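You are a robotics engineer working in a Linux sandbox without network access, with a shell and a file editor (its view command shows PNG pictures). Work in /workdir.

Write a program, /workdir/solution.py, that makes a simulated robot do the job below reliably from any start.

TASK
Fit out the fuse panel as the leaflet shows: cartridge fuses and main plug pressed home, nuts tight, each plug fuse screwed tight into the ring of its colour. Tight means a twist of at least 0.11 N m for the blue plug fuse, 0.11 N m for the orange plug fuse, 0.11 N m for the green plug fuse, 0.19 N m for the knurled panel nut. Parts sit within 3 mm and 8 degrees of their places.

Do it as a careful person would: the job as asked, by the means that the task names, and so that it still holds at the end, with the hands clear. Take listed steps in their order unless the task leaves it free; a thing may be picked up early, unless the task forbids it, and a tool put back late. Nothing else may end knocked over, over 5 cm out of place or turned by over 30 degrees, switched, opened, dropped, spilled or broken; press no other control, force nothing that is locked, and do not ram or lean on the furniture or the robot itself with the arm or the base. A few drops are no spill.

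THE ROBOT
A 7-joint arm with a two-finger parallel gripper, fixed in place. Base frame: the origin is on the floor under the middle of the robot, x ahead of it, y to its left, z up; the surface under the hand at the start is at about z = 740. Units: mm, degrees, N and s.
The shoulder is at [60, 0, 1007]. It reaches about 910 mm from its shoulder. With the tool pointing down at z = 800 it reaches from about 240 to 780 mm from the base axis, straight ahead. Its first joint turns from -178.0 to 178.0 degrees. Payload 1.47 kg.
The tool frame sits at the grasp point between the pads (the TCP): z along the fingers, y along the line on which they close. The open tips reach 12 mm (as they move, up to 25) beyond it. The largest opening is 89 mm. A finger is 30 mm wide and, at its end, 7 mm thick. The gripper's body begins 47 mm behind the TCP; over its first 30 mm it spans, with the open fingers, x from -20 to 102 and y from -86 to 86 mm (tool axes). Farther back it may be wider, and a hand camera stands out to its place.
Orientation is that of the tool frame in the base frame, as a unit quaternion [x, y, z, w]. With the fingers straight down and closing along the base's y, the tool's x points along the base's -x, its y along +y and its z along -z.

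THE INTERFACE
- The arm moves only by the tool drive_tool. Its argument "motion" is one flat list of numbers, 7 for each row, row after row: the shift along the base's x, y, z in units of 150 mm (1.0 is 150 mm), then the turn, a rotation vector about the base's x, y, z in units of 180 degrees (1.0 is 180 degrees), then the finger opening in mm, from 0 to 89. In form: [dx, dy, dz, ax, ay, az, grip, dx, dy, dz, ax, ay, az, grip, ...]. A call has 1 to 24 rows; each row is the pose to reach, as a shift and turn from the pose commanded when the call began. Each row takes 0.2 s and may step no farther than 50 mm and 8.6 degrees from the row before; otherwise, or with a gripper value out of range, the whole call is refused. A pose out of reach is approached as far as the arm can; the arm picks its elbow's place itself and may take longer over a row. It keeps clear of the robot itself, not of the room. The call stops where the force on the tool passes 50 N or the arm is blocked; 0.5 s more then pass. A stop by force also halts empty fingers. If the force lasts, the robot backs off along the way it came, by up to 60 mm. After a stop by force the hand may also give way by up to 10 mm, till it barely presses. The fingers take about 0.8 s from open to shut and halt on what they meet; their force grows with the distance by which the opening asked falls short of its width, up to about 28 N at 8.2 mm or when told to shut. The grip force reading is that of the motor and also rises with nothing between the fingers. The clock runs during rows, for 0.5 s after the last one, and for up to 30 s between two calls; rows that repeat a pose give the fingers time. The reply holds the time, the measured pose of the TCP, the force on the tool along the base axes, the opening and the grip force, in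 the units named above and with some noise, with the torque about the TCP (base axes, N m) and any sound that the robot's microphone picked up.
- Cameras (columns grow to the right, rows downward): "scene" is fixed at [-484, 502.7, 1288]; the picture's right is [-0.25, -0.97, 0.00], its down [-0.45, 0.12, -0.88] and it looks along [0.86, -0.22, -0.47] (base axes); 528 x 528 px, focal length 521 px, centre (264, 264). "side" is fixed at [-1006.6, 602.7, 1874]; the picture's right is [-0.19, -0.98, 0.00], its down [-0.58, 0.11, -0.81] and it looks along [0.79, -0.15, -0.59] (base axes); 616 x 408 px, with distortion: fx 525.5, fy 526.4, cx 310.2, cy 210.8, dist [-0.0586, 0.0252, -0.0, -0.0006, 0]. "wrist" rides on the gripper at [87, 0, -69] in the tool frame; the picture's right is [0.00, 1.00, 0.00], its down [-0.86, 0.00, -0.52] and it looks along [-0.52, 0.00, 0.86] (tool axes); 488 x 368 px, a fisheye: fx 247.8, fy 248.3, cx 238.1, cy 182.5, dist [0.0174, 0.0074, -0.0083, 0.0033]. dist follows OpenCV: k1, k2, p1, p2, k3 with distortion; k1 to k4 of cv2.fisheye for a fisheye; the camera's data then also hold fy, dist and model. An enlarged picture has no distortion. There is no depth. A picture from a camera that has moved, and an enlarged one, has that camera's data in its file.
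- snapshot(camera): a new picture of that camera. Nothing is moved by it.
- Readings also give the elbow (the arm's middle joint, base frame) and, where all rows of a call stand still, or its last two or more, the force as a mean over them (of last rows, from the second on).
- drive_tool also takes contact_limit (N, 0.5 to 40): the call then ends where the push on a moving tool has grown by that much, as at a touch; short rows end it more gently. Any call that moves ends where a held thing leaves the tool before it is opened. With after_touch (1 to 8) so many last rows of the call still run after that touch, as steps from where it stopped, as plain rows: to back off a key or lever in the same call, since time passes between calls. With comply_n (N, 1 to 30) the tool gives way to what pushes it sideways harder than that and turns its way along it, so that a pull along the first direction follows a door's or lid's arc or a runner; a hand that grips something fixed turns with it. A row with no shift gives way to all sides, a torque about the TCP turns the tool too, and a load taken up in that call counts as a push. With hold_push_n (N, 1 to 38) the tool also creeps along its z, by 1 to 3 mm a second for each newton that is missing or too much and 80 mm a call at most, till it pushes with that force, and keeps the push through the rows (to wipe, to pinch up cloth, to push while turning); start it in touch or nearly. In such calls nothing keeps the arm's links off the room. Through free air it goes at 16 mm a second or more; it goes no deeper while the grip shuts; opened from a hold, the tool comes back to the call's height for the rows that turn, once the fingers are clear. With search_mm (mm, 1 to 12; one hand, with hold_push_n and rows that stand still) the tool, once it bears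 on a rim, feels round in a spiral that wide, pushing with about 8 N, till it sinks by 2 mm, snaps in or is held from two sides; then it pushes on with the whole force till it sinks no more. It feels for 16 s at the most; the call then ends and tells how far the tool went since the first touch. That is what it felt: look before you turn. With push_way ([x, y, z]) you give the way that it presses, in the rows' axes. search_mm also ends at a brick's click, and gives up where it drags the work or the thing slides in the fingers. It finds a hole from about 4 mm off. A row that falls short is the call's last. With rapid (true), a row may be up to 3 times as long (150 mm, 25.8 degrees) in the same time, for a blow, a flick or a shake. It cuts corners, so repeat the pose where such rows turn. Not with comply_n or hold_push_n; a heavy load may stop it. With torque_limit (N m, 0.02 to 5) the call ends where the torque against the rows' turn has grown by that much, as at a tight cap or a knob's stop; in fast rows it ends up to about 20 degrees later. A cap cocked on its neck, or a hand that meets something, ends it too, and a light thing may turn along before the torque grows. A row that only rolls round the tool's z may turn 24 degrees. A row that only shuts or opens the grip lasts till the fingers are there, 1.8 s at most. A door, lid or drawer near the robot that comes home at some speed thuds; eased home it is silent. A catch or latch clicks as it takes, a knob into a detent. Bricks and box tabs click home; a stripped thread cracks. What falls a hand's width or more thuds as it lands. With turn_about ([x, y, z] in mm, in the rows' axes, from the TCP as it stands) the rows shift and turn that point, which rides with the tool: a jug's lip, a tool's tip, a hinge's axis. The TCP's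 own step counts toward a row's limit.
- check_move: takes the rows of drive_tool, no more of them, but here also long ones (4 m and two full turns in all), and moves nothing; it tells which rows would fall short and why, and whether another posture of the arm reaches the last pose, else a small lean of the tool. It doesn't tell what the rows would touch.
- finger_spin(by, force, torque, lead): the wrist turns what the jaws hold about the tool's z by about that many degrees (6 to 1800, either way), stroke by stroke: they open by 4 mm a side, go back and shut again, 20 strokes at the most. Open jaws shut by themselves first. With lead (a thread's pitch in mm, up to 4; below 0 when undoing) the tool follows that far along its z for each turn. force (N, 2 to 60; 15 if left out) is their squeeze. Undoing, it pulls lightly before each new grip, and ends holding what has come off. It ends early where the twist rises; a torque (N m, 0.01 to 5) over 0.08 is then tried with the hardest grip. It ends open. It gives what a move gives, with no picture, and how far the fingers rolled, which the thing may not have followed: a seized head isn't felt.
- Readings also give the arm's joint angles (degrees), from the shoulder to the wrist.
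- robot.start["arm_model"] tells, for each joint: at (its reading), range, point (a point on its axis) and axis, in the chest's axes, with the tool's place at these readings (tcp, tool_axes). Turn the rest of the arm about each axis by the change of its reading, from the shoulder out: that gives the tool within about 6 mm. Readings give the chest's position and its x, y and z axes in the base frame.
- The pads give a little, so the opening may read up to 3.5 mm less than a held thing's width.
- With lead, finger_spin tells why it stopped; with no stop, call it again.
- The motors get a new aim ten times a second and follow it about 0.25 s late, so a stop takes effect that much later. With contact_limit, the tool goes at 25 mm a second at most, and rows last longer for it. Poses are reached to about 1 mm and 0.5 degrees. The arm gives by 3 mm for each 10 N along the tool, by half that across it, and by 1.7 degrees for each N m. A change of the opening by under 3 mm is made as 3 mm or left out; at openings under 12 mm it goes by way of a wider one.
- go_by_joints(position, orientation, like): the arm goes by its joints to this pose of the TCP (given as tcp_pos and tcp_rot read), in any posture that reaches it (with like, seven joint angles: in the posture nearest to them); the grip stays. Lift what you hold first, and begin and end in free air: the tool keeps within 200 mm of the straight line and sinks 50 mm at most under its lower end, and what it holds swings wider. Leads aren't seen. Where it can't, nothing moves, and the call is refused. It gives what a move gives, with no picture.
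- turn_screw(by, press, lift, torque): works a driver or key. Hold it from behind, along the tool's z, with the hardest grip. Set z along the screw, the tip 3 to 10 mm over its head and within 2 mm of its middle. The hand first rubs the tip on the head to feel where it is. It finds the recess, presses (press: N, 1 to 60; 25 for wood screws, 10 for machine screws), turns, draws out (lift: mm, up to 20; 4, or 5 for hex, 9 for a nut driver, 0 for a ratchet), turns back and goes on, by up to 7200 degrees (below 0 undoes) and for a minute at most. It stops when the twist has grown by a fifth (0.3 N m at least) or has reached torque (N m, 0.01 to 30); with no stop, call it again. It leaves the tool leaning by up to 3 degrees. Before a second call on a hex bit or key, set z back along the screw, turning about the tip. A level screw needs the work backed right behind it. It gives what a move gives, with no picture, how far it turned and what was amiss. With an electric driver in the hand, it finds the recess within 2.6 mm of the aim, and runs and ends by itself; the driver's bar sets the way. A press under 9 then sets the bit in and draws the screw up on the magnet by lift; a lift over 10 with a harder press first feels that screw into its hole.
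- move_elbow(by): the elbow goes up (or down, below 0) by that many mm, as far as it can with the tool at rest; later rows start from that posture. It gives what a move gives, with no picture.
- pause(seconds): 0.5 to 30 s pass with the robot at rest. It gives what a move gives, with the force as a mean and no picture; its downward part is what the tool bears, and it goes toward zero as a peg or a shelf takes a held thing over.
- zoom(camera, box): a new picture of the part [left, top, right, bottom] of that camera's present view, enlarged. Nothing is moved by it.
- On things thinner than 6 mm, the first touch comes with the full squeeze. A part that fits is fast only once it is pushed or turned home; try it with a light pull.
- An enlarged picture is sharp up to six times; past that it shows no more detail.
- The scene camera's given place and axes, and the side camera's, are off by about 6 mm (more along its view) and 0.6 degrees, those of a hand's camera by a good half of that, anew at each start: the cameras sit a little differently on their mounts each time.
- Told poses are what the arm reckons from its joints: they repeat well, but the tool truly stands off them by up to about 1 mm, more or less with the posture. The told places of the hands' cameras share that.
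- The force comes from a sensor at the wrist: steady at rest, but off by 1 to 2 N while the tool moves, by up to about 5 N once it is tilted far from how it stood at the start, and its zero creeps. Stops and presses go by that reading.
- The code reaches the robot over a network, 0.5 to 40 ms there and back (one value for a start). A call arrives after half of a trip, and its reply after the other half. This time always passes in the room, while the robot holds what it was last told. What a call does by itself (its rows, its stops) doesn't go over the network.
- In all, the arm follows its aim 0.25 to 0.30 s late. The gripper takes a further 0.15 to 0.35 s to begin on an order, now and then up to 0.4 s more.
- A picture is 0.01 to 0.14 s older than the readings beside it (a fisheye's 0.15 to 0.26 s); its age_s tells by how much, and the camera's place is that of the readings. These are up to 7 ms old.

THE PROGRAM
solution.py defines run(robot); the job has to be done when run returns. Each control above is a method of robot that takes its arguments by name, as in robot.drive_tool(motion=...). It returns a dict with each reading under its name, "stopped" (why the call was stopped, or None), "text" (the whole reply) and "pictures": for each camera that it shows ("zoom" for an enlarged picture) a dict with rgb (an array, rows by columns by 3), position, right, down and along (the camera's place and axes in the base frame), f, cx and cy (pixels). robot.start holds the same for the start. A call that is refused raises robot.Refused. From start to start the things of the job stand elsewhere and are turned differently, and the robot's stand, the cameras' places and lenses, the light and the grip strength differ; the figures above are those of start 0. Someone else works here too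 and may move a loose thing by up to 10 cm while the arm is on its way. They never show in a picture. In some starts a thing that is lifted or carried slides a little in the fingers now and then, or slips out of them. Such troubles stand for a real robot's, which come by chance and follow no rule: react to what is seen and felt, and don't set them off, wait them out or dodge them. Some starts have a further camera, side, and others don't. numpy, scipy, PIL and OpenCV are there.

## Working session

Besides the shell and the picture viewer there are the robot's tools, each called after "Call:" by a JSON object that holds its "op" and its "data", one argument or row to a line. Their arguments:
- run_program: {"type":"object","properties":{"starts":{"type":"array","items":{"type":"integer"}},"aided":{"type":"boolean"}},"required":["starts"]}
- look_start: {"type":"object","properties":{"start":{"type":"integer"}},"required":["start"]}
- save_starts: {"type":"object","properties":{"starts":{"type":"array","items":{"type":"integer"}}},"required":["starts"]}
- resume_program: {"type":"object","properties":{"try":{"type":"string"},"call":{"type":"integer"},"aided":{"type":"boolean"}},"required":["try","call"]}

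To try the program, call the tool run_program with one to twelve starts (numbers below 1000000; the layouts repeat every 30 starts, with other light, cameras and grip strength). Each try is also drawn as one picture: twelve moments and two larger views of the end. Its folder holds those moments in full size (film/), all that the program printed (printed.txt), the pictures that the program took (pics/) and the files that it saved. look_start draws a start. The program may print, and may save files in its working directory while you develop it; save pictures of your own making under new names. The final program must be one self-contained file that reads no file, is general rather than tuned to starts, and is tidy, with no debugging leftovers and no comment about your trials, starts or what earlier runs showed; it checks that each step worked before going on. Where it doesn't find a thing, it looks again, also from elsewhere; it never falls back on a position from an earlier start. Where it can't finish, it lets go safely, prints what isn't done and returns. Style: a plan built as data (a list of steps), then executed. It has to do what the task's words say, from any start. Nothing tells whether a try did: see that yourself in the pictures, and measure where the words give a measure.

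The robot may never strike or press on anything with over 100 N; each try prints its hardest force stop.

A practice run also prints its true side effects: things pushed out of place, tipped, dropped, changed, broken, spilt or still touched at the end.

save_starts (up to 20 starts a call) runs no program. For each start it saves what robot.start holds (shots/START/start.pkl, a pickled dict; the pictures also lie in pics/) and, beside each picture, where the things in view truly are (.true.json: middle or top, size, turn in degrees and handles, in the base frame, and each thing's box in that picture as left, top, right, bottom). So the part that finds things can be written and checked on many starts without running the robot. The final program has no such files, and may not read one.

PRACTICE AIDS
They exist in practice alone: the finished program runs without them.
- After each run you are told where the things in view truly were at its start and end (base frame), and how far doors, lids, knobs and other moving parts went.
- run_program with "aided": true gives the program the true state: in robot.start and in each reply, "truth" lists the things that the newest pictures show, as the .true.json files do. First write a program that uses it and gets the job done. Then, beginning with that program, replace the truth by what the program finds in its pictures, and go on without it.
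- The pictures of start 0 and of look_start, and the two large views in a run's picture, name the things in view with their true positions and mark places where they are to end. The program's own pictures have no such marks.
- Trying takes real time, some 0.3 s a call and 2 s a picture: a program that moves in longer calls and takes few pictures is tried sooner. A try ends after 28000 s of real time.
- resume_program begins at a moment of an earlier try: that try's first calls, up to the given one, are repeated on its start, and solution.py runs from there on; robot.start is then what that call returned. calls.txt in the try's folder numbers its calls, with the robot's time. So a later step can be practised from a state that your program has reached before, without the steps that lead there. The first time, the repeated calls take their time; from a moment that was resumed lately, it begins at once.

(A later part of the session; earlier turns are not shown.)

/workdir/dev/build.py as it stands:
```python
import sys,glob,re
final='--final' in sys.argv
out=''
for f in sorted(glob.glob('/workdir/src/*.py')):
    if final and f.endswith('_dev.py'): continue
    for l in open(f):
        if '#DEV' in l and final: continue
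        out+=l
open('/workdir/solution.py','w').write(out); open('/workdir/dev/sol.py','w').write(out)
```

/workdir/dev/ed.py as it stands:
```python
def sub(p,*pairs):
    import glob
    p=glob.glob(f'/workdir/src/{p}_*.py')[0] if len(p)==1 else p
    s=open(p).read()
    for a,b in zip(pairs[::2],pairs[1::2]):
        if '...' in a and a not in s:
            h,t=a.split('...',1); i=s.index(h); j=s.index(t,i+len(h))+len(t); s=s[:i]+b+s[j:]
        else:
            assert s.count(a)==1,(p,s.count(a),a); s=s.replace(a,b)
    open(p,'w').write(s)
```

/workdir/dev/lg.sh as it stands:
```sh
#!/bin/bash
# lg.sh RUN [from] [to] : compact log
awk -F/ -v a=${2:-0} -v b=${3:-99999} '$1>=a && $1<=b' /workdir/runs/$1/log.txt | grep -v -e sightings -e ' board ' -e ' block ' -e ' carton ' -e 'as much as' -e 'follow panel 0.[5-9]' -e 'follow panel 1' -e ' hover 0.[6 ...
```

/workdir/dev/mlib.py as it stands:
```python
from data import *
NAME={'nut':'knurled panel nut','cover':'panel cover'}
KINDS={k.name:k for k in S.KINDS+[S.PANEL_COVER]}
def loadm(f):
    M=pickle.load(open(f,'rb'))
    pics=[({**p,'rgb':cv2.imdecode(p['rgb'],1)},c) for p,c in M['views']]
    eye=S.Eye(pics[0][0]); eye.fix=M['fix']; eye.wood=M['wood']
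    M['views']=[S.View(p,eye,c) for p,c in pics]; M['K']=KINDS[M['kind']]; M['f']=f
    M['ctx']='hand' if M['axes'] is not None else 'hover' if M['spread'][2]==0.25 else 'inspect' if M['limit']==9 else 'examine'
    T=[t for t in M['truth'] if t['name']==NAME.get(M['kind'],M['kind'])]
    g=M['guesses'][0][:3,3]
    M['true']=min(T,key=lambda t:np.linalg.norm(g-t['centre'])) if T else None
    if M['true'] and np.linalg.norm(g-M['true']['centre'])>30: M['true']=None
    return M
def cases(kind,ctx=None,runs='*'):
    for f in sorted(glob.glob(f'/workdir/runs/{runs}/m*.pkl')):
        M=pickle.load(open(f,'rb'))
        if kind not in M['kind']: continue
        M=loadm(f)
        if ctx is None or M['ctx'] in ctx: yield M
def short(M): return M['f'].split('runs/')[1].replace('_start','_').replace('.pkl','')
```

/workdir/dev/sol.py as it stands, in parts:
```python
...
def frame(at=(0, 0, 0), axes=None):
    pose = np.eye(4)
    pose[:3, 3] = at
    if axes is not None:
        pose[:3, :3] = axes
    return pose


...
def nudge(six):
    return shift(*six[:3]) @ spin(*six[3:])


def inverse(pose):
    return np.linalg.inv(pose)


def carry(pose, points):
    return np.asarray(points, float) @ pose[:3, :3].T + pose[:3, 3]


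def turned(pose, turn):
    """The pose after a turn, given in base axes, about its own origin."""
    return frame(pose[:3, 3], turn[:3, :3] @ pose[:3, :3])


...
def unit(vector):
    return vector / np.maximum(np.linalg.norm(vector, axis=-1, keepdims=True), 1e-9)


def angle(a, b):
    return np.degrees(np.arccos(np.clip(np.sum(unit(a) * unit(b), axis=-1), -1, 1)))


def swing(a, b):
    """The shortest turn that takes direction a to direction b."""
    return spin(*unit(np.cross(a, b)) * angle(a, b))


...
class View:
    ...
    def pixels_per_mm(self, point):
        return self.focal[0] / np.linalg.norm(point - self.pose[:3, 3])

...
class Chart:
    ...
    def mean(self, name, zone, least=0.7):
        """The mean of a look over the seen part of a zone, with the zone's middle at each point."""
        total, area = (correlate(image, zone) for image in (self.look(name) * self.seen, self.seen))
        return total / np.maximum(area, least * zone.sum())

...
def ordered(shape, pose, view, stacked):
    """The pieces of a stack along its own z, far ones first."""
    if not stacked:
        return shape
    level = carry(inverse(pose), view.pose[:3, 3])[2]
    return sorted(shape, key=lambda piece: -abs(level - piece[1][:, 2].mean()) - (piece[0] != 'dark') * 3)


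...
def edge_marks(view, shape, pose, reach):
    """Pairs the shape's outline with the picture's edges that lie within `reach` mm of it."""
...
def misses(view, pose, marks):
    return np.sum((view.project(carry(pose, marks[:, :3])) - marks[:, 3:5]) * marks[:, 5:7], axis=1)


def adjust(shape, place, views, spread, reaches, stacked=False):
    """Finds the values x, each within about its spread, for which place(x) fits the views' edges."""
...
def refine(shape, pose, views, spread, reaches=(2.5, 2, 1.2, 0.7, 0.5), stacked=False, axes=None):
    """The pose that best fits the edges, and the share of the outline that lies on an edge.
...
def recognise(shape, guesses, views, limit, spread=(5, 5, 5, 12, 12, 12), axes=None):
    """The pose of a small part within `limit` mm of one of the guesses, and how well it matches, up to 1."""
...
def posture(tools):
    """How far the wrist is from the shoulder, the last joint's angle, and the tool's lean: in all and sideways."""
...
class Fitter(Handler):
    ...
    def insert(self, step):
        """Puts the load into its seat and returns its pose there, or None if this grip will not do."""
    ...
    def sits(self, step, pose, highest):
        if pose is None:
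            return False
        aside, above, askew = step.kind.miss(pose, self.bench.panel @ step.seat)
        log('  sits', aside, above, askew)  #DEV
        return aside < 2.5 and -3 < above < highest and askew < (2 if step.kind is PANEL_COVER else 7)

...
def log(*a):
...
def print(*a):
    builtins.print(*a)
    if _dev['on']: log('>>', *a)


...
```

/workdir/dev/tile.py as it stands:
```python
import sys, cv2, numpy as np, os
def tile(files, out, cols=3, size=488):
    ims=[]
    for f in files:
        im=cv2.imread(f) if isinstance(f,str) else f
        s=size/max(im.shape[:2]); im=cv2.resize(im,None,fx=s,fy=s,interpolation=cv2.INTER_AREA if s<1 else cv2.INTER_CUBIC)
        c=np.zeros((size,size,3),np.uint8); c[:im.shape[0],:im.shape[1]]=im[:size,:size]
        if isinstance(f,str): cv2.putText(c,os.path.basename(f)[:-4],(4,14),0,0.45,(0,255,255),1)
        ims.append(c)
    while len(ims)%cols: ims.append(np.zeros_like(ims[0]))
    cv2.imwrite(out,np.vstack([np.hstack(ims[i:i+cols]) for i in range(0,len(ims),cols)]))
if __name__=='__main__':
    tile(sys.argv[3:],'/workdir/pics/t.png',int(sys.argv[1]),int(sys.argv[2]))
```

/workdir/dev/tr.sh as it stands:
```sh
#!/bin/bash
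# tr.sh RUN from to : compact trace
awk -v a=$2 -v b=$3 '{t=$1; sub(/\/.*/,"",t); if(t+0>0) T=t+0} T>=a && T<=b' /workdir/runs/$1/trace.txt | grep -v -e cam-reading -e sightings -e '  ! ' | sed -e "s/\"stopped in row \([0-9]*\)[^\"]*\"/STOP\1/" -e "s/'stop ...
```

```bash
cd /workdir; for s in 2 3 4; do echo "#### $s"; bash dev/lg.sh 014_start$s 0 99999 190 | grep -B7 -A9 '>>' | grep -v -e 'out of reach' -e 'search panel' | head -42; done
```

```text
#### 2
1136 examine main plug 0.81 at [-168.7 150. 19.8] tilt 0.6 err [-0.4 0.7 -1.9] t0
1136 grip cost 51.98 onward 6.87 width 42.60 gap 16 pitch 20.00 posture [580.65 9.58 20.54 2.9]
1155 in hand main plug 0.69 [-3.96 0.26 2.23 -1.55 -1.43 -1.6] held [-3.35 0.22 19.54] at [-47.6 0.5 79.1] tilt 2.8 err [-1.3 2.3 -5.6] t0
1155 in hand main plug 0.68 [-4.33 0.26 2.6 -2.2 -1.04 -2.34] held [-3.73 0.21 19.9] at [-47.8 0.6 78.6] tilt 3.4 err [-1.4 2.5 -6.1] t0
1160 felt [0. 0.] height 9.37 side [0.79 0.16] [0.29 -0.04] [-0.2 0.1 1.2]
1183 pressed 22 height -3.54 snaps 0
1190 pressed 32 height -3.54 snaps 0
1192 >> main plug: the main plug is not pressed home
1192 ===== main plug 1
1225 inspect 0.23 at [-50. -0.5 55.9] tilt 3.9 err [0.4 -0.3 0.2] t17
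1227 examine main plug 0.70 at [-51.2 -0.5 52.7] tilt 20.6 err [-0.6 0.5 -3.] t17
1235 examine main plug 0.70 at [-50.7 -0.4 55.] tilt 17.3 err [-0.1 0.2 -0.7] t17
1235 grip cost 33.14 onward 0.00 width 11.80 gap 16 pitch 0.00 posture [510.24 2.53 17.28 17.26]
1257 in hand main plug 0.90 [-0.03 0.07 0.54 -0.29 -1.19 -0.11] held [-0.56 0.13 31.33] at [-44.3 0.3 81.8] tilt 0.9 err [-0.1 0.2 -1.8] t1
1262 felt [0. 0.] height 8.67 side [0.18 0.65] [0.38 0.15] [0.4 0.7 0.2]
1280 ! ['heard: snap']
1282 pressed 22 height -0.34 snaps 1
#### 3
152 pressed 15 height -0.86 snaps 1
162 inspect 0.73 at [-96.1 -26.4 22.4] tilt 90.1 err [-0.3 0.5 -0.9] t1
162 sits 0.67 -0.66 0.24
162 ===== cover 0
168 examine cover 0.90 at [7.9 -177.3 0.3] tilt 0.2 err [-0.6 0.3 0.3] t0
168 grip cost 11.80 onward 0.00 width 10.00 gap 16 pitch 0.00 posture [290.28 -14.88 0.18 0.03]
181 ! ['STOP
181 >> cover: the cover did not come up
181 ===== cover 1
199 cover 0.39 0.76 [6.81 -177.72 0.28 -0.7 -0.04 0.38]
213 examine cover 0.30 at [-0.2 0.3 30.3] tilt 0.7 err [120.5 131. 30.4] t0
221 examine cover 0.92 at [7.1 -177.8 -0.2] tilt 0.0 err [-0.3 -0.2 -0.1] t0
221 grip cost 61.26 onward 0.00 width 10.00 gap 16 pitch 0.00 posture [290.07 -14.82 0.05 0.01]
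238 in hand cover 0.88 [0.03 0.24 0.19 -0.06 0.02 -0.17] held [0.31 3.75 29.83] at [0.1 0.5 69.8] tilt 0.1 err [-0.3 -0.1 -1.1] t0
244 felt [0. 0.] height -0.66 side [-0.06 1.] [-0.36 0.1] [-0.2 0.4 -2.2]
254 examine cover 0.84 at [-0.5 0.1 34.2] tilt 0.2 err [0. 0.1 0.2] t0
254 sits 0.19 0.08 0.16
--
512 inspect 0.76 at [-137.4 -0.1 43.9] tilt 3.1 err [-0. -0.3 -0.3] t0
512 sits 0.39 -0.07 3.01
512 ===== nut 2 0
515 examine nut 0.86 at [-328.8 103.3 9.4] tilt 4.7 err [-1. 1. 2.2] t0
518 examine nut 0.82 at [-327.8 103.4 7.3] tilt 1.6 err [-0.2 0.3 0.] t0
518 grip cost -6.46 onward -12.81 width 23.70 gap 16 pitch 0.00 posture [607.97 -43.08 1.62 1.1]
522 hover 0.00 [1.28 0.08 0.]
522 >> nut 2: the nut has moved
522 ===== nut 2 1
551 inspect 0.12 at [137.5 -5.1 37.7] tilt 10.0 err [191.5 -197. -6.5] t0
556 examine nut 0.84 at [-408.5 92.1 8.8] tilt 4.8 err [-0.7 0.2 1.5] t0
560 examine nut 0.72 at [-408.3 92.6 7.5] tilt 2.2 err [-0.2 0.4 0.2] t0
560 grip cost 12.75 onward -12.81 width 23.70 gap 16 pitch 0.00 posture [633.63 -75.3 2.25 1.6]
582 in hand nut 0.88 [0.26 0. -0.17 -0.77 1.89 0.] held [0.51 0.05 21.65] at [137.1 0.4 76.9] tilt 2.0 err [-0.9 0.2 -0.4] t2
586 felt [0. 0.] height 7.08 side [-0.72 -0.06] [-0.12 -0.36] [-0.1 0.1 -0.1]
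595 stroke 298.27 left 5.88 z 811.70 off [-0.37 -0.73] [-1.3 -2.8 0.4] twist 0.01 23.10 27.80 None
620 ! ['STOP
#### 4
163 ! ['heard: snap']
164 pressed 15 height -0.47 snaps 1
174 inspect 0.75 at [-96.7 -25.6 23.1] tilt 89.7 err [-0.2 0.3 0.1] t3
174 sits 0.52 0.37 0.14
174 ===== cover 0
180 examine cover 0.91 at [-0.6 -184.1 -0.3] tilt 0.2 err [-0. -0.8 0.] t0
180 grip cost 3.02 onward 0.00 width 10.00 gap 16 pitch 0.00 posture [322.99 -4.65 0.18 0.05]
188 >> cover: the fingers met something
188 ===== cover 1
204 cover 0.32 0.67 [15.32 -210.15 0.57 -0.48 0.13 -0.51]
219 examine cover 0.28 at [0.1 0.1 30.6] tilt 0.4 err [137.6 159.2 30.9] t0
227 examine cover 0.88 at [15.2 -210. -0.2] tilt 0.1 err [-0.3 -0.1 0.2] t0
227 grip cost 58.61 onward 0.00 width 10.00 gap 16 pitch 0.00 posture [300.09 -7.12 0.11 0.09]
242 in hand cover 0.89 [-0.35 1.19 -0.04 0.02 -0.16 -0.07] held [-0.09 4.69 30.41] at [0.5 -0.3 69.7] tilt 0.1 err [0.6 -0.4 -0.9] t0
248 felt [0. 0.] height -0.26 side [-0.28 0.84] [0.42 -0.76] [0.4 0.4 -2.8]
259 examine cover 0.83 at [0.3 0.3 34.3] tilt 0.1 err [-0.2 0.2 0.7] t0
259 sits 0.47 0.04 0.18
```

```bash
cd /workdir && cat > dev/stats.py <<'E'
import sys,glob,re,numpy as np
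np.set_printoptions(precision=2,suppress=True,linewidth=220)
for run in sorted(glob.glob(f'/workdir/runs/{sys.argv[1]}_start*'),key=lambda f:int(f.split('start')[1])):
    step=None; tw={}; felt={}; sits={}; F=[]; odd=[]; q=[]
    for l in open(run+'/log.txt'):
        w=l.split()
        if len(w)<2: continue
        if w[1]=='=====': step=' '.join(w[2:-1])
        elif w[1]=='twist': tw.setdefault(step,[]).append(float(w[2]))
        elif w[1]=='felt': felt.setdefault(step,[]).append(float(l.split('height')[1].split()[0]))
        elif w[1]=='sits': sits[step]=[float(v) for v in w[2:5]]
        elif w[1]=='stroke': F.append(np.linalg.norm(np.array(re.findall(r'\[(.*?)\]',l)[-1].split(),float)))
        elif w[1]=='inspect': q.append(float(w[2]))
        elif w[1]=='!' and 'stopped in' not in l and 'snap' not in l: odd.append(l[:110].strip())
    print(run.split('/')[-1],'t',l.split()[0],'strokes',len(F),'maxF %.1f'%max(F,default=0),'insp q',np.sort(q)[:3])
    print('  tw',' | '.join(f'{k[0]}{k[-1]} n{len(v)} {np.mean(v[-3:]):.2f} max{max(v):.2f}' for k,v in tw.items()))
    print('  felt',' | '.join(' '.join(f'{h:.1f}' for h in v) for v in felt.values()))
    if sits: print('  sits max',np.abs(np.array(list(sits.values()))).max(0))
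    for o in odd[:6]: print('   ',re.sub(' +',' ',o))
E
python3 dev/stats.py 014
```

```text
014_start2 t 1290/1535 strokes 39 maxF 7.4 insp q [0.23 0.62 0.67]
  tw n1 n34 0.25 max0.30 | n2 n34 0.26 max0.32 | p1 n4 0.17 max0.20 | p2 n10 0.17 max0.18 | p3 n9 0.17 max0.18 | p4 n23 0.19 max0.20
  felt 6.0 | 6.5 | -0.6 | 6.2 | 7.2 | 5.2 | 5.8 | 5.6 | 5.5 | 9.4 8.7
  sits max [1.41 0.86 4.56]
014_start3 t 1283/1627 strokes 40 maxF 5.3 insp q [0.12 0.63 0.68]
  tw n1 n50 0.27 max0.31 | n2 n58 0.11 max0.31 | p1 n10 0.17 max0.18 | p2 n23 0.17 max0.18 | p3 n10 0.18 max0.19 | p4 n3 0.17 max0.19
  felt 6.5 | 6.0 | -0.7 | 6.7 | 7.1 | 5.2 | 5.7 | 5.5 | 5.7 | 10.6 8.5
  sits max [0.88 1.27 3.93]
014_start4 t 1173/1427 strokes 35 maxF 3.1 insp q [0.45 0.64 0.71]
  tw n1 n19 0.27 max0.29 | n2 n8 0.27 max0.31 | p1 n16 0.18 max0.21 | p2 n3 0.18 max0.19 | p3 n10 0.18 max0.19 | p4 n17 0.17 max0.19
  felt 5.8 | 6.4 | -0.3 | 6.4 | 7.0 | 5.4 | 5.9 | 5.8 | 5.4 | 8.7
  sits max [1.03 0.86 4.14]
014_start5 t 1083/1305 strokes 36 maxF 4.1 insp q [0.65 0.66 0.71]
  tw n1 n26 0.28 max0.32 | n2 n10 0.26 max0.28 | p1 n16 0.17 max0.19 | p2 n15 0.17 max0.19 | p3 n10 0.18 max0.19 | p4 n3 0.19 max0.20
  felt 6.9 | 6.0 | -0.3 | 6.4 | 6.3 | 5.1 | 5.7 | 4.5 | 5.0 | 9.1
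  sits max [1.42 0.68 3.94]
014_start8 t 1089/1359 strokes 34 maxF 5.6 insp q [0.66 0.66 0.69]
  tw n1 n25 0.26 max0.30 | n2 n26 0.27 max0.28 | p1 n9 0.18 max0.19 | p2 n9 0.17 max0.20 | p3 n16 0.18 max0.20 | p4 n15 0.17 max0.19
  felt 6.6 | 6.1 | -0.1 | 6.6 | 6.7 | 5.2 | 5.5 | 5.2 | 4.9 | 10.9
  sits max [0.96 0.93 4.39]
014_start11 t 1358/1703 strokes 43 maxF 3.8 insp q [0.59 0.62 0.63]
  tw n1 n44 0.27 max0.28 | n2 n55 0.26 max0.28 | p1 n34 0.18 max0.19 | p2 n9 0.18 max0.20 | p3 n3 0.18 max0.20 | p4 n9 0.18 max0.20
  felt 6.9 | 6.0 | -0.3 | 6.5 | 6.7 | 5.3 | 14.2 14.1 14.5 14.5 5.8 | 4.2 | 4.6 | 13.5 13.9 13.5 14.0 13.5 13.7 12.4
  sits max [0.99 0.82 3.14]
014_start12 t 1110/1397 strokes 30 maxF 3.5 insp q [0.62 0.63 0.67]
  tw n1 n14 0.27 max0.32 | n2 n16 0.26 max0.31 | p1 n5 0.17 max0.18 | p2 n3 0.17 max0.19 | p3 n9 0.17 max0.18 | p4 n10 0.18 max0.19
  felt 6.5 | 6.5 | -0.5 | 7.9 8.1 8.1 8.2 8.1 10.3 8.4 8.6 11.1 8.7 8.7 10.1 6.3 | 6.6 | 14.6 14.8 15.5 14.7 6.1 | 5.7 | 5.6 | 5.4 | 9.4
  sits max [1.23 0.67 3.91]
014_start13 t 1229/1523 strokes 41 maxF 4.2 insp q [0.59 0.64 0.7 ]
  tw n1 n29 0.26 max0.30 | n2 n42 0.27 max0.32 | p1 n22 0.19 max0.20 | p2 n10 0.17 max0.20 | p3 n22 0.18 max0.20 | p4 n17 0.19 max0.20
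  felt 7.4 | 10.2 9.9 10.1 9.8 6.8 | -0.3 | 6.1 | 7.0 | 5.4 | 5.2 | 5.2 | 5.3 | 10.5
  sits max [1.33 1.1  4.1 ]
```

```bash
cd /workdir && for s in 2 11; do grep -e twist -e '=====' runs/014_start$s/log.txt | awk '$2=="====="{printf "\n%s %s %s:",$3,$4,$5} $2=="twist"{printf " %s",$3} $2=="stroke"&&$0~/stopped/{printf " [S]"}' | grep '\[S\]' | sed 's/ 0\./ /g' | cut -c1-260; done; bash dev/tr.sh 014_start3 172 183 180; bash dev/lg.sh 014_start3 590 640 200
```

```text
nut 1 0: [S] 04 02 02 02 02 01 [S] 01 02 02 02 02 01 [S] 03 03 03 04 03 02 [S] 03 02 03 01 01 01 [S] 02 03 03 02 02 02 [S] 20 21 25 30
nut 2 0: [S] 02 01 01 02 03 01 [S] 02 01 03 02 02 01 [S] 03 01 02 02 01 02 [S] 03 02 02 03 03 02 [S] 07 11 10 11 14 15 16 21 25 32
plug fuse 1: [S] 13 15 17 20
plug fuse 2: [S] 02 02 02 03 00 03 [S] 14 17 18 17
plug fuse 3: [S] 03 03 03 01 02 03 [S] 15 18 17
plug fuse 4: [S] -0.01 -0.01 00 00 00 00 [S] 03 03 03 02 02 01 [S] 03 03 04 03 03 03 [S] 14 14 18 18 20
nut 1 0: [S] 03 02 02 01 02 02 [S] 01 02 02 02 02 02 [S] 04 03 02 02 01 02 [S] 01 01 01 01 01 02 [S] 02 01 03 02 02 02 [S] 02 01 02 02 03 02 [S] 08 09 13 16 19 24 28 28
nut 2 0: [S] 02 02 03 02 03 02 [S] 03 03 00 01 03 01 [S] 02 03 02 03 01 03 [S] 01 02 03 01 03 01 [S] 00 01 00 01 01 01 [S] 02 02 01 01 02 01 [S] 01 02 -0.01 02 01 01 [S] 03 01 02 03 03 03 [S] 11 12 10 21 24 26 28
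plug fuse 1: [S] 02 02 01 01 02 01 [S] 03 02 02 02 01 02 [S] 02 02 02 02 01 02 [S] 02 01 02 01 02 03 [S] 01 01 01 01 02 02 [S] 15 15 19 19
plug fuse 2: [S] 03 02 02 02 03 02 [S] 15 18 20
plug fuse 3: [S] 18 17 20
plug fuse 4: [S] 02 01 02 01 03 01 [S] 15 18 20
 172.9 13 p [376.1 186.6 824.3] lag [-0.39 -0.02 0.52] F [0.0 0.0 0.2] Mz 0.0 w 26.1 q [19 -5 12 149 2 35 -16] 
173/197 hover 0.87 [0.24 0.28 -0.24]
 174.9 3 {c: 5} p [375.9 187.1 792.2] lag [-0.03 -0.03 -0.09] F [0.0 0.1 0.5] Mz -0.01 w 26.1 q [18 1 12 150 -1 29 -14] 
 176.6 6 {c: 4} p [376.2 187.6 775.8] lag [0. -0.55 0.7] F [0.0 0.2 0.3] Mz 0.0 w 26.1 q [18 4 12 150 -2 26 -13] 
 178.2 5 {c: 4} p [376.6 186. 769.5] lag [-0.38 0.52 0.79] F [0.0 0.0 0.3] Mz 0.0 w 26.1 q [18 5 12 150 -3 25 -13] 
 179.5 1 p [376.2 187.6 770.8] lag [0.02 -1.08 -0.51] F [-1.0 -1.3 4.1] Mz -0.05 w 9.9 q [18 5 12 150 -3 26 -13] 
 181.1 3 {c: 9} p [376.1 187. 801.3] lag [0.12 -0.48 4.99] F [-0.3 0.0 0.3] Mz -0.01 w 0.0 q [18 -1 12 150 0 31 -15] ['stopped in row 3: the held thing left the tool; the commanded
181/203 >> cover: the cover did not come up
181/203 ===== cover 1
 182.1 2 p [376.3 187.1 800.8] lag [-0.2 -0.1 0.5] F [-0.2 0.0 0.1] Mz -0.01 w 0.0 q [18 -1 12 150 0 32 -15] 
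595 stroke 298.27 left 5.88 z 811.70 off [-0.37 -0.73] [-1.3 -2.8 0.4] twist 0.01 23.10 27.80 None
620 ! ['STOP
620 stroke 137.11 left 4.66 z 810.40 off [1.63 -0.53] [0.6 0.6 0.] twist 0.01 23.10 27.50 STOP
```

```bash
cd /workdir && ls runs/014_start2 | grep -E '^d' | awk -F_ '$2>=1125 && $2<=1230' | tr '\n' ' '; python3 dev/tile.py 3 480 $(ls runs/014_start2/d*_11[345]?_plug.jpg | tail -5) runs/014_start2/d*_1225_plug.jpg; bash dev/tr.sh 014_start2 1143 1168 180
```

```text
d071_1128_panel.jpg d072_1128_fuse.jpg d073_1132_plug.jpg d074_1136_plug.jpg d075_1140_plug.jpg d076_1155_plug.jpg d077_1155_plug.jpg d078_1155_panel.jpg d080_1211_panel.jpg d082_1225_panel.jpg d083_1225_plug.jpg d084_1227_plug.jpg d085_1227_plug.jpg  1144.3 6 {c: 4} p [478.8 603.9 783.] lag [-0.01 0.17 -0.14] F [0.0 0.4 0.8] Mz -0.03 w 58.3 q [61 53 -7 77 3 31 9] 
 1145.9 5 {c: 4} p [480.5 605.7 775.7] lag [-0.19 0.06 0.41] F [0.0 0.4 0.9] Mz -0.02 w 58.3 q [60 54 -7 76 3 31 9] 
 1147.8 1 p [480.5 605.7 775.9] lag [-0.19 0.06 0.21] F [-0.2 0.2 1.0] Mz -0.02 w 42.5 q [60 54 -7 76 3 31 9] 
 1149.9 3 {c: 9} p [480.4 605.8 812.2] lag [-0.09 -0.04 -0.09] F [-0.2 0.5 0.3] Mz -0.04 w 42.5 q [61 50 -7 76 3 34 9] 
 1155.0 21 p [463.2 422.5 838.9] lag [-0.28 0.22 -0.03] F [0.0 0.5 0.6] Mz -0.03 w 42.5 q [84 43 -41 89 9 63 105] 
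1155/1368 in hand main plug 0.69 [-3.96 0.26 2.23 -1.55 -1.43 -1.6] held [-3.35 0.22 19.54] at [-47.6 0.5 79.1] tilt 2.8 err [-1.3 2.3 -5.6] t0
1155/1369 in hand main plug 0.68 [-4.33 0.26 2.6 -2.2 -1.04 -2.34] held [-3.73 0.21 19.9] at [-47.8 0.6 78.6] tilt 3.4 err [-1.4 2.5 -6.1] t0
1155/1371 follow panel 0.82 [0.1 -0.24 -1.21 -0. 0.02 0.05]
 1156.8 2 p [463.3 420.4 825.5] lag [0.13 -0.04 0.5] F [0.3 0.2 0.3] Mz -0.02 w 42.5 q [86 44 -42 92 8 59 108] 
 1157.6 1 p [463.2 420.4 823.1] lag [0.64 -0.3 -0.07] F [0.4 0.5 0.1] Mz -0.04 w 42.5 q [85 44 -42 92 8 59 108] 
 1158.4 1 p [464.5 420.3 819.6] lag [-0.15 -0.46 -0.13] F [0.0 0.4 0.7] Mz -0.02 w 42.5 q [85 44 -41 92 8 59 108] 
 1160.5 16 {c: 3.5} p [464. 420.1 812.9] lag [-0.44 -0.42 -13.5] F [-0.2 0.1 1.2] Mz -0.02 w 42.5 q [85 45 -41 92 8 58 108] [STOP8]
1160/1380 felt [0. 0.] height 9.37 side [0.79 0.16] [0.29 -0.04] [-0.2 0.1 1.2]
 1161.5 2 p [464.1 420.2 812.9] lag [-0.14 -0.17 -4.5] F [-2.3 -1.6 8.1] Mz -0.05 w 42.5 q [85 45 -41 92 8 58 108] 
 1162.3 1 p [464.1 420.2 812.9] lag [-0.65 -0.61 -5.93] F [-2.8 -1.3 10.8] Mz -0.05 w 42.5 q [85 45 -41 92 8 58 108] 
 1163.1 1 p [464. 420.1 812.9] lag [0.1 0.1 0.] F [0.1 0.3 1.0] Mz -0.03 w 42.5 q [85 45 -41 92 8 58 108] 
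 1164.3 1 p [464. 420.1 812.9] lag [0.1 0.1 0.] F [-0.1 0.3 0.5] Mz -0.02 w 49.2 q [85 45 -41 92 8 58 108] 
 1166.6 2 {c: 12} p [457.5 429.4 854.5] lag [-0.11 0.49 0.15] F [0.3 0.1 0.9] Mz -0.04 w 49.2 q [86 42 -42 89 6 64 108] 
 1167.8 0 elbow p [457.4 429.6 854.7] lag [0. 0. 0.] F [0.4 0.5 0.6] Mz -0.04 w 49.2 q [72 36 -23 89 -8 64 117] ['out of reach approached as far as the arm can: row 1']
```

View /workdir/pics/t.png

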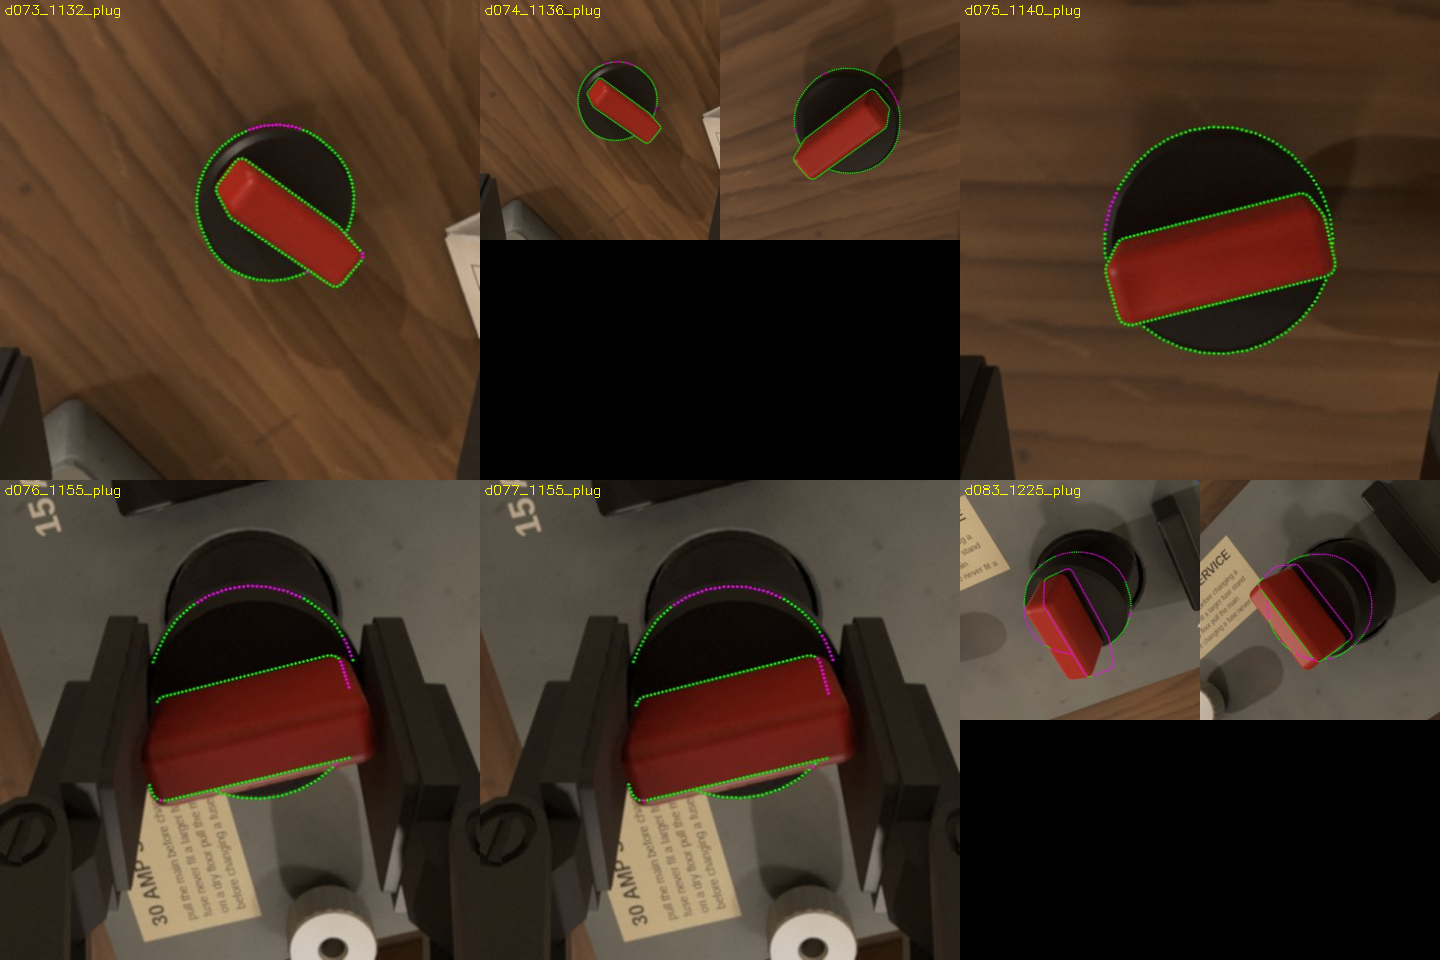

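```bash
cd /workdir && cat > /tmp/a.py <<'E'
import sys; sys.path.insert(0,'/workdir/dev')
from mlib import *
E=[]
for M in cases('',['hand'],'01[34]*'):
    if len(M['guesses'])>1 or not M['true']: continue
    g=M['guesses'][0]; c=S.carry(g,(0,0,11.3)) if M['kind']=='cover' else g[:3,3]
    d=np.array(M['true']['centre'])-c; T=M['axes']; dt=T[:3,:3].T@d
    E.append((M['kind'].split()[-1] if 'cart' not in M['kind'] else 'cart',dt))
    if np.linalg.norm(d)>2.4: print(short(M),M['kind'],'true-expected base',d.round(1),'tool',dt.round(1),'lean %.0f'%S.posture(T)[2],'tilt',M['true']['tilt'],'exp %.0f'%S.angle(g[:3,2],S.UP))
for k in {e[0] for e in E}:
    a=np.array([e[1] for e in E if e[0]==k]); print(k,len(a),'median',np.median(a,0),'mad',np.median(abs(a-np.median(a,0)),0))
E
python3 /tmp/a.py; cat runs/014_start*/trace.txt | grep "torque_limit" | grep 'stopped in' | sed -E 's/^ *[0-9.]+ ([0-9]+) .*F \[([^]]*)\] Mz ([-0-9.]+).*stopped in row ([0-9]+).*/\1 \4 \3/' | awk '{k=($3<-0.045)?"real":"false"; r=($2<=3)?"early":"late"; c[k" "r" n"($1>14?"slow":"fast")]++} END{for(i in c) print i,c[i]}'; bash dev/tr.sh 014_start3 609 640 170 | grep -v twist | head -24
```

```text
013_6/m021 cover true-expected base [2.5 0.1 0.6] tool [ 1.8  1.7 -0.6] lean 0 tilt 0 exp 0
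013_7/m077 green plug fuse true-expected base [-4.2  2.3 -0.1] tool [ 3.7 -1.3 -2.7] lean 39 tilt 5 exp 0
013_7/m081 green plug fuse true-expected base [ 9.  -1.4 -0.8] tool [-5.9  0.9  6.9] lean 45 tilt 1 exp 0
013_7/m085 green plug fuse true-expected base [-3.3  0.1 -0.5] tool [ 2.8 -0.7 -1.7] lean 39 tilt 5 exp 0
014_11/m028 nut true-expected base [-0.6 -0.3 -2.6] tool [ 0.7 -0.1  2.6] lean 0 tilt 5 exp 0
014_11/m038 nut true-expected base [-1.  -0.1 -4.9] tool [ 0.9 -0.3  4.9] lean 0 tilt 2 exp 0
014_11/m047 blue plug fuse true-expected base [-0.8 -0.2 -5.2] tool [ 1.7 -0.2  5. ] lean 10 tilt 0 exp 0
014_11/m056 orange plug fuse true-expected base [-1.4 -0.9 -1.8] tool [ 1.7 -0.9  1.5] lean 10 tilt 1 exp 0
014_11/m081 main plug true-expected base [-1. -1. -2.] tool [-2.  -0.   1.4] lean 20 tilt 1 exp 0
014_12/m006 cartridge fuse true-expected base [-0.2 -0.3 -4. ] tool [-0.1 -0.3  4. ] lean 0 tilt 8 exp 90
014_12/m032 nut true-expected base [-1.2 -0.4 -3.9] tool [ 0.9 -0.1  4. ] lean 4 tilt 0 exp 0
fuse 57 median [-0.11 -0.05  0.07] mad [0.49 0.21 0.51]
cover 13 median [-0.45  0.52 -0.49] mad [0.41 0.26 0.39]
plug 20 median [-0.14  0.14 -0.77] mad [0.54 0.25 0.45]
cart 27 median [-0.1  -0.3  -0.17] mad [0.39 0.35 0.43]
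nut 30 median [-0.11 -0.1   0.57] mad [0.46 0.25 0.44]
false late nfast 67
false early nslow 1
real late nfast 2
real late nslow 42
false early nfast 27
false late nslow 4
 609.9 1 p [594.9 217.5 811.1] lag [-0.63 -0.22 -0.14] F [-0.1 0.2 -0.3] Mz 0.01 w 30.3 q [70 51 -62 98 50 63 142] 
 613.2 13 p [595.3 218.2 810.6] lag [-0.43 -0.27 0.37] F [0.1 0.3 0.1] Mz 0.01 w 30.3 q [50 36 -33 100 24 51 -9] 
 615.5 9 p [595.2 217.9 810.9] lag [-0.33 0.03 0.07] F [0.1 0.1 -0.4] Mz 0.0 w 30.3 q [30 31 -9 101 6 48 -132] 
 616.3 1 {c: 4} p [595.1 217.8 810.5] lag [-0.56 0.16 0.54] F [-0.2 0.2 -0.4] Mz 0.0 w 30.3 q [30 32 -9 101 6 48 -132] 
 617.4 1 p [594.8 217.8 810.7] lag [-0.26 0.16 0.34] F [-0.7 -0.7 -0.3] Mz 0.01 w 23.1 q [30 32 -9 101 6 48 -132] 
 620.5 11 {t: 0.1} p [596.5 217.4 810.4] lag [-1.62 0.68 -0.14] F [0.6 0.6 0.0] Mz 0.01 w 23.1 q [51 36 -34 100 25 51 -7] ['stopped in row 11: the torque grew by the amou
 621.7 1 p [596.4 217.4 810.3] lag [0.1 0. 0.1] F [0.0 0.2 -0.3] Mz 0.0 w 30.3 q [51 36 -34 100 25 51 -7] 
 624.6 12 p [594.3 218. 810.7] lag [0.57 -0.07 -0.11] F [-0.2 0.0 -0.1] Mz 0.0 w 30.3 q [27 31 -6 101 4 48 -144] 
 625.4 1 {c: 4} p [594.8 217.6 811.1] lag [0.64 0.26 -0.62] F [-0.1 0.0 -0.3] Mz 0.01 w 30.3 q [27 31 -6 101 4 48 -144] 
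 626.1 1 p [594.7 217.5 811.] lag [0.74 0.36 -0.52] F [-0.1 0.0 -0.2] Mz 0.0 w 30.3 q [27 31 -6 101 4 48 -144] 
 626.9 1 p [594.7 217.5 811.] lag [0.74 0.36 -0.52] F [-0.2 0.0 -0.3] Mz 0.0 w 30.3 q [27 31 -6 101 4 48 -144] 
 627.6 1 p [594.7 217.5 811.] lag [0.74 0.36 -0.52] F [-0.1 0.1 -0.2] Mz 0.01 w 30.3 q [27 31 -6 101 4 48 -144] 
 628.3 1 p [594.7 217.5 811.] lag [0.74 0.36 -0.52] F [-0.2 -0.1 -0.3] Mz 0.0 w 30.3 q [27 31 -6 101 4 48 -144] 
 629.1 1 p [594.7 217.5 811.] lag [0.74 0.36 -0.52] F [-0.1 0.0 -0.3] Mz 0.0 w 30.3 q [27 31 -6 101 4 48 -144] 
 629.8 1 p [594.7 217.5 811.] lag [0.74 0.36 -0.52] F [-0.1 0.0 -0.3] Mz 0.0 w 30.3 q [27 31 -6 101 4 48 -144] 
 631.2 1 p [595. 217.5 811.1] lag [0.44 0.36 -0.62] F [-0.4 -0.3 -0.2] Mz -0.01 w 23.1 q [27 31 -6 101 4 48 -144] 
 631.9 1 p [595. 217.5 811.1] lag [-0.02 -0.01 0.] F [-0.3 0.1 -0.4] Mz 0.03 w 23.1 q [28 31 -6 101 4 48 -141] 
 632.6 1 p [595. 217.6 811.1] lag [-0.02 -0.11 0.] F [-0.3 0.3 -0.3] Mz 0.02 w 23.1 q [28 31 -7 101 5 48 -138] 
 633.4 1 p [595. 217.6 811.1] lag [-0.02 -0.01 0.] F [-0.3 0.3 -0.2] Mz 0.01 w 23.1 q [28 31 -7 101 5 48 -135] 
 634.1 1 p [595.1 217.7 811.1] lag [-0.12 -0.11 0.] F [-0.2 0.0 -0.2] Mz 0.03 w 23.1 q [29 31 -8 101 5 48 -132] 
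 634.9 1 p [595.1 217.7 811.1] lag [-0.01 -0.01 0.] F [-0.2 0.4 -0.2] Mz 0.02 w 23.1 q [29 31 -8 101 6 48 -129] 
 635.6 1 p [595.1 217.7 811.1] lag [-0.01 -0.01 0.] F [-0.2 0.2 0.1] Mz 0.03 w 23.1 q [30 31 -9 101 6 48 -127] 
 639.0 11 {t: 0.1} p [596.1 217. 810.8] lag [-1.54 1.04 -0.13] F [4.0 -0.1 -0.2] Mz -0.02 w 23.1 q [53 37 -37 100 27 51 15] 
```

```bash
cd /workdir && cat > /tmp/e.py <<'E'
import sys; sys.path.insert(0,'/workdir/dev')
from ed import sub
sub('c','''def refine(shape, pose, views, spread, reaches=(2.5, 2, 1.2, 0.7, 0.5), stacked=False, axes=None):...reaches, stacked)
''','''def refine(shape, pose, views, spread, reaches=(2.5, 2, 1.2, 0.7, 0.5), stacked=False, axes=None):
    """The pose that best fits the edges, and the share of the outline that lies on an edge.

    The spread is that of a shift and a turn in `axes` (the base's if left out). A small stacked part
    may also seem a little larger or smaller than it is, so that its size says little of its distance.
    """
    pivot = frame(pose[:3, 3], None if axes is None else axes[:3, :3])

    def place(x):
        return pivot @ nudge(x[:6]) @ inverse(pivot) @ pose @ frame(axes=np.eye(3) * (1 + x[6] / 100))

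    found, fit = adjust(shape, place, views, (*spread, SIZE[0] if stacked else 0.001), reaches, stacked)
    return frame(found[:3, 3], unit(found[:3, :3])), fit
SIZE=[2.0]
''')
E
python3 /tmp/e.py; python3 dev/build.py; cat > /tmp/a.py <<'E'
import sys; sys.path.insert(0,'/workdir/dev')
from mlib import *
part=int(sys.argv[1])
def upaxes(T):
    y=T[:3,1]; z=S.unit(S.UP-y*y[2]); return S.frame(axes=np.c_[np.cross(y,z),y,z])
V={'hand':[(0.001,None),(2,None),(1,(0.8,.7,3,1.5,4,2)),(2,(0.8,.7,3,1.5,4,2)),(4,(0.8,.7,3,1.5,4,2))],'examine':[(.001,None),(1,None),(2,None)],'inspect':[(.001,None),(2,None)]}
R={}
for M in cases('',['hand'] if part==0 else ['examine','inspect'],'01[34]*'):
    if not M['true'] or M['kind']=='cover' or (M['ctx']=='hand' and len(M['guesses'])>1) or (M['ctx']=='examine' and (len(M['views'])<2 or len(M['guesses'])>30)): continue
    if '013_start7/m0' in M['f'] and 76<int(M['f'][-7:-4])<90: continue
    k=M['kind'].split()[-1] if 'cart' not in M['kind'] else 'cart'
    if part and hash(M['f'])%2 and k in('fuse','cart'): continue
    for i,(sz,sp) in enumerate(V[M['ctx']]):
        S.SIZE[0]=sz; shape=M['K'].shape if M['ctx']!='inspect' else M['shape']
        pose,q=S.recognise(shape,M['guesses'][:1],M['views'],M['limit'],sp or M['spread'],upaxes(M['axes']) if sp else M['axes'])
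        e=pose[:3,3]-M['true']['centre']; tl=S.angle(pose[:3,2],S.UP)
        R.setdefault((M['ctx'],k,i),[]).append((q,np.hypot(*e[:2]),e[2],abs(tl-M['true']['tilt']) if k!='cart' else abs(tl-90)))
for key in sorted(R):
    r=np.array(R[key]); r=r[r[:,0]>.2]; print(*key,V[key[0]][key[2]][0],'g' if V[key[0]][key[2]][1] else '','n',len(r),'q %.2f xy %.2f max %.1f z %.2f sd %.2f max %.1f tilt %.1f max %.1f'%(r[:,0].mean(),r[:,1].mean(),r[:,1].max(),r[:,2].mean(),r[:,2].std(),abs(r[:,2]).max(),r[:,3].mean(),r[:,3].max()))
E
(PYTHONHASHSEED=0 python3 /tmp/a.py 0 > /tmp/o0 2>&1 & PYTHONHASHSEED=0 python3 /tmp/a.py 1 > /tmp/o1 2>&1; wait); cat /tmp/o0 /tmp/o1
```

```text
hand cart 0 0.001  n 27 q 0.96 xy 1.01 max 2.0 z 0.50 sd 0.73 max 2.7 tilt 0.3 max 1.0
hand cart 1 2  n 27 q 0.96 xy 0.84 max 1.8 z 0.07 sd 0.82 max 2.4 tilt 0.3 max 1.0
hand cart 2 1 g n 27 q 0.96 xy 0.86 max 1.7 z 0.21 sd 0.79 max 2.6 tilt 0.3 max 1.0
hand cart 3 2 g n 27 q 0.95 xy 0.79 max 1.6 z 0.08 sd 0.80 max 2.6 tilt 0.3 max 1.0
hand cart 4 4 g n 27 q 0.95 xy 0.78 max 1.6 z 0.02 sd 0.83 max 2.5 tilt 0.3 max 1.0
hand fuse 0 0.001  n 54 q 0.81 xy 0.64 max 1.8 z 0.11 sd 0.74 max 2.2 tilt 0.4 max 2.9
hand fuse 1 2  n 54 q 0.81 xy 0.63 max 1.6 z 0.12 sd 0.82 max 3.3 tilt 0.5 max 4.2
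hand fuse 2 1 g n 54 q 0.81 xy 0.64 max 1.5 z 0.06 sd 0.75 max 2.3 tilt 0.4 max 2.9
hand fuse 3 2 g n 54 q 0.81 xy 0.65 max 1.5 z 0.06 sd 0.81 max 2.4 tilt 0.5 max 4.2
hand fuse 4 4 g n 54 q 0.81 xy 0.66 max 1.5 z 0.04 sd 0.83 max 2.4 tilt 0.5 max 4.2
hand nut 0 0.001  n 30 q 0.82 xy 0.68 max 1.6 z 0.31 sd 0.80 max 2.5 tilt 0.7 max 3.5
hand nut 1 2  n 30 q 0.82 xy 0.65 max 1.4 z 0.55 sd 0.85 max 3.3 tilt 0.7 max 3.1
hand nut 2 1 g n 30 q 0.82 xy 0.60 max 1.5 z 0.44 sd 0.74 max 2.2 tilt 0.7 max 3.4
hand nut 3 2 g n 30 q 0.82 xy 0.62 max 1.6 z 0.42 sd 0.75 max 2.1 tilt 0.8 max 3.1
hand nut 4 4 g n 30 q 0.81 xy 0.62 max 1.6 z 0.50 sd 0.77 max 2.4 tilt 0.8 max 2.8
hand plug 0 0.001  n 20 q 0.78 xy 0.82 max 2.6 z -1.32 sd 1.27 max 5.6 tilt 1.0 max 3.4
hand plug 1 2  n 20 q 0.77 xy 0.69 max 2.1 z -0.84 sd 0.99 max 3.0 tilt 1.0 max 3.3
hand plug 2 1 g n 20 q 0.78 xy 0.72 max 2.0 z -1.05 sd 1.12 max 4.1 tilt 1.0 max 3.3
hand plug 3 2 g n 20 q 0.76 xy 0.71 max 2.0 z -0.83 sd 1.06 max 2.6 tilt 1.0 max 3.3
hand plug 4 4 g n 20 q 0.77 xy 0.71 max 2.0 z -0.66 sd 1.10 max 2.8 tilt 1.1 max 3.3
examine cart 0 0.001  n 22 q 0.88 xy 0.77 max 1.3 z 0.01 sd 0.57 max 2.0 tilt 0.2 max 0.5
examine cart 1 1  n 22 q 0.88 xy 0.77 max 1.3 z -0.02 sd 0.58 max 2.0 tilt 0.1 max 0.3
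examine cart 2 2  n 22 q 0.88 xy 0.77 max 1.3 z -0.01 sd 0.58 max 2.0 tilt 0.1 max 0.3
examine fuse 0 0.001  n 25 q 0.89 xy 0.71 max 1.4 z 0.64 sd 0.77 max 2.5 tilt 0.3 max 0.9
examine fuse 1 1  n 25 q 0.89 xy 0.69 max 1.4 z 0.64 sd 0.81 max 2.6 tilt 0.3 max 0.8
examine fuse 2 2  n 25 q 0.89 xy 0.69 max 1.4 z 0.64 sd 0.81 max 2.7 tilt 0.3 max 0.9
examine nut 0 0.001  n 28 q 0.79 xy 0.65 max 1.7 z 0.97 sd 0.65 max 2.4 tilt 2.3 max 4.7
examine nut 1 1  n 28 q 0.79 xy 0.65 max 1.7 z 0.94 sd 0.69 max 2.4 tilt 2.4 max 4.6
examine nut 2 2  n 28 q 0.79 xy 0.64 max 1.7 z 0.93 sd 0.69 max 2.4 tilt 2.4 max 4.7
examine plug 0 0.001  n 18 q 0.73 xy 0.70 max 1.7 z -0.41 sd 0.91 max 2.6 tilt 0.7 max 1.5
examine plug 1 1  n 18 q 0.80 xy 0.69 max 1.8 z -0.28 sd 0.88 max 2.7 tilt 0.8 max 1.7
examine plug 2 2  n 18 q 0.80 xy 0.69 max 1.8 z -0.28 sd 0.88 max 2.7 tilt 0.7 max 1.7
inspect cart 0 0.001  n 10 q 0.78 xy 0.65 max 1.6 z -0.02 sd 0.45 max 0.8 tilt 0.1 max 0.3
inspect cart 1 2  n 10 q 0.80 xy 0.65 max 1.5 z -0.13 sd 0.48 max 0.9 tilt 0.1 max 0.2
inspect fuse 0 0.001  n 31 q 0.70 xy 0.69 max 1.4 z 0.01 sd 0.71 max 2.3 tilt 0.5 max 1.8
inspect fuse 1 2  n 31 q 0.70 xy 0.69 max 1.4 z 0.06 sd 0.73 max 2.4 tilt 0.5 max 1.6
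inspect nut 0 0.001  n 26 q 0.76 xy 0.62 max 1.6 z 0.78 sd 0.71 max 2.7 tilt 3.5 max 4.6
inspect nut 1 2  n 26 q 0.77 xy 0.62 max 1.5 z 0.72 sd 0.70 max 2.5 tilt 3.5 max 4.4
inspect plug 0 0.001  n 14 q 0.63 xy 0.83 max 1.6 z -0.36 sd 0.81 max 1.9 tilt 1.8 max 13.1
inspect plug 1 2  n 14 q 0.55 xy 1.02 max 1.7 z -1.30 sd 1.42 max 4.0 tilt 2.0 max 12.9
```

```bash
cd /workdir && cat > /tmp/a.py <<'E'
import sys; sys.path.insert(0,'/workdir/dev')
from mlib import *
L,B=S.lathe,S.slab; S.SIZE[0]=.001
def nut(p): return [('dark',L((3.3,-7.3))),('steel',L((p['rb'],-7.3),(p['rb'],p['zh']))),('steel',L((p['r'],p['zh']),(p['r'],p['zc']),(p['rt']-.1,7.3))),('polish',L((p['rt'],p['zp']))),('dark',L((p['rh'],p['zd'])))]
def plug(p): return [*[('copper',L((2,-22),(3,-21),(3,p['z0']),at=(x,0),sides=12)) for x in (-11,11)],('black',L((p['r'],p['z0']),(p['r'],p['z1']),(p['r']-1.5,p['z1']+1.5))),('red',np.vstack([B((-p['l'],p['l']),(-p['w'],p['w']),(p['zb'],p['zt']-1.7),2),B((1.5-p['l'],p['l']-1.5),(1.5-p['w'],p['w']-1.5),(p['zt'],),1)]))]
which=sys.argv[1]
f,P={'nut':(nut,dict(rb=7.5,zh=-2.3,r=12.2,zc=6,rt=11.7,zp=7.2,rh=3.35,zd=6.4)),'main plug':(plug,dict(z0=-7,r=21.5,z1=1.3,l=18.8,w=5.9,zb=2.8,zt=22.2))}[which]
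Ms=[M for M in cases(which,['examine'],'01[34]*') if M['true'] and len(M['views'])==2 and len(M['guesses'])<30]
Ms=[M for M in Ms if M['true']['tilt']==0][:12]+[M for M in Ms if M['true']['tilt']>20][:4]
for M in Ms:
    M['p0'],_=S.recognise(M['K'].shape,M['guesses'][:1],M['views'],10)
    if M['true']['tilt']==0: M['p0']=S.turned(M['p0'],S.swing(M['p0'][:3,2],S.UP))
def cost(P,free=False):
    sh=f(P); c=[]; info=[]
    for M in Ms:
        t=12 if free or M['true']['tilt'] else .01
        pose,fit=S.refine(sh,M['p0'],M['views'],(3,3,3,t,t,5),(1.5,.8,.6),True)
        e=[]
        for v in M['views']:
            m=S.edge_marks(v,S.ordered(sh,pose,v,True),pose,.8); r=S.misses(v,pose,m)/v.pixels_per_mm(pose[:3,3]); e.append(np.where(m[:,7]>.2,np.minimum(r*r,.25),.25))
        c.append(np.concatenate(e).mean()); info.append((fit,pose[2,3]-M['true']['centre'][2],abs(S.angle(pose[:3,2],S.UP)-M['true']['tilt'])))
    return (np.mean(c),np.mean(info,0)) if free else np.mean(c)
print(len(Ms),cost(P,True)); best=cost(P)
for step in (.5,.25):
    for k in P:
        for d in (step,-step):
            moved=False
            while abs(d)<3:
                Q={**P,k:round(P[k]+d*(.5 if k[0] in 'rlw' else 1),3)}; c=cost(Q)
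                if c<best-2e-4: best,P,moved=c,Q,True
                else: break
            if moved: break
    print(step,round(best,4),P,flush=True)
print(cost(P,True))
E
(timeout 560 python3 /tmp/a.py nut > /tmp/o0 2>&1 & timeout 560 python3 /tmp/a.py 'main plug' > /tmp/o1 2>&1; wait); cat /tmp/o0 /tmp/o1
```

```text
13 (np.float64(0.06944356851917607), array([0.81, 0.98, 2.5 ]))
0.5 0.0694 {'rb': 7.5, 'zh': -2.3, 'r': 12.2, 'zc': 6, 'rt': 11.95, 'zp': 6.7, 'rh': 3.35, 'zd': 6.4}
0.25 0.0659 {'rb': 7.5, 'zh': -2.3, 'r': 12.2, 'zc': 6, 'rt': 12.075, 'zp': 6.45, 'rh': 3.35, 'zd': 6.4}
(np.float64(0.06265081483875695), array([0.86, 1.  , 1.76]))
14 (np.float64(0.07657240336373286), array([ 0.78, -0.37,  0.66]))
0.5 0.0607 {'z0': -6.5, 'r': 21.25, 'z1': 0.8, 'l': 18.8, 'w': 5.9, 'zb': 3.3, 'zt': 22.2}
0.25 0.0556 {'z0': -7.0, 'r': 21.25, 'z1': 0.8, 'l': 18.8, 'w': 5.9, 'zb': 3.3, 'zt': 22.2}
(np.float64(0.05505040706550759), array([ 0.86, -0.25,  0.27]))
```

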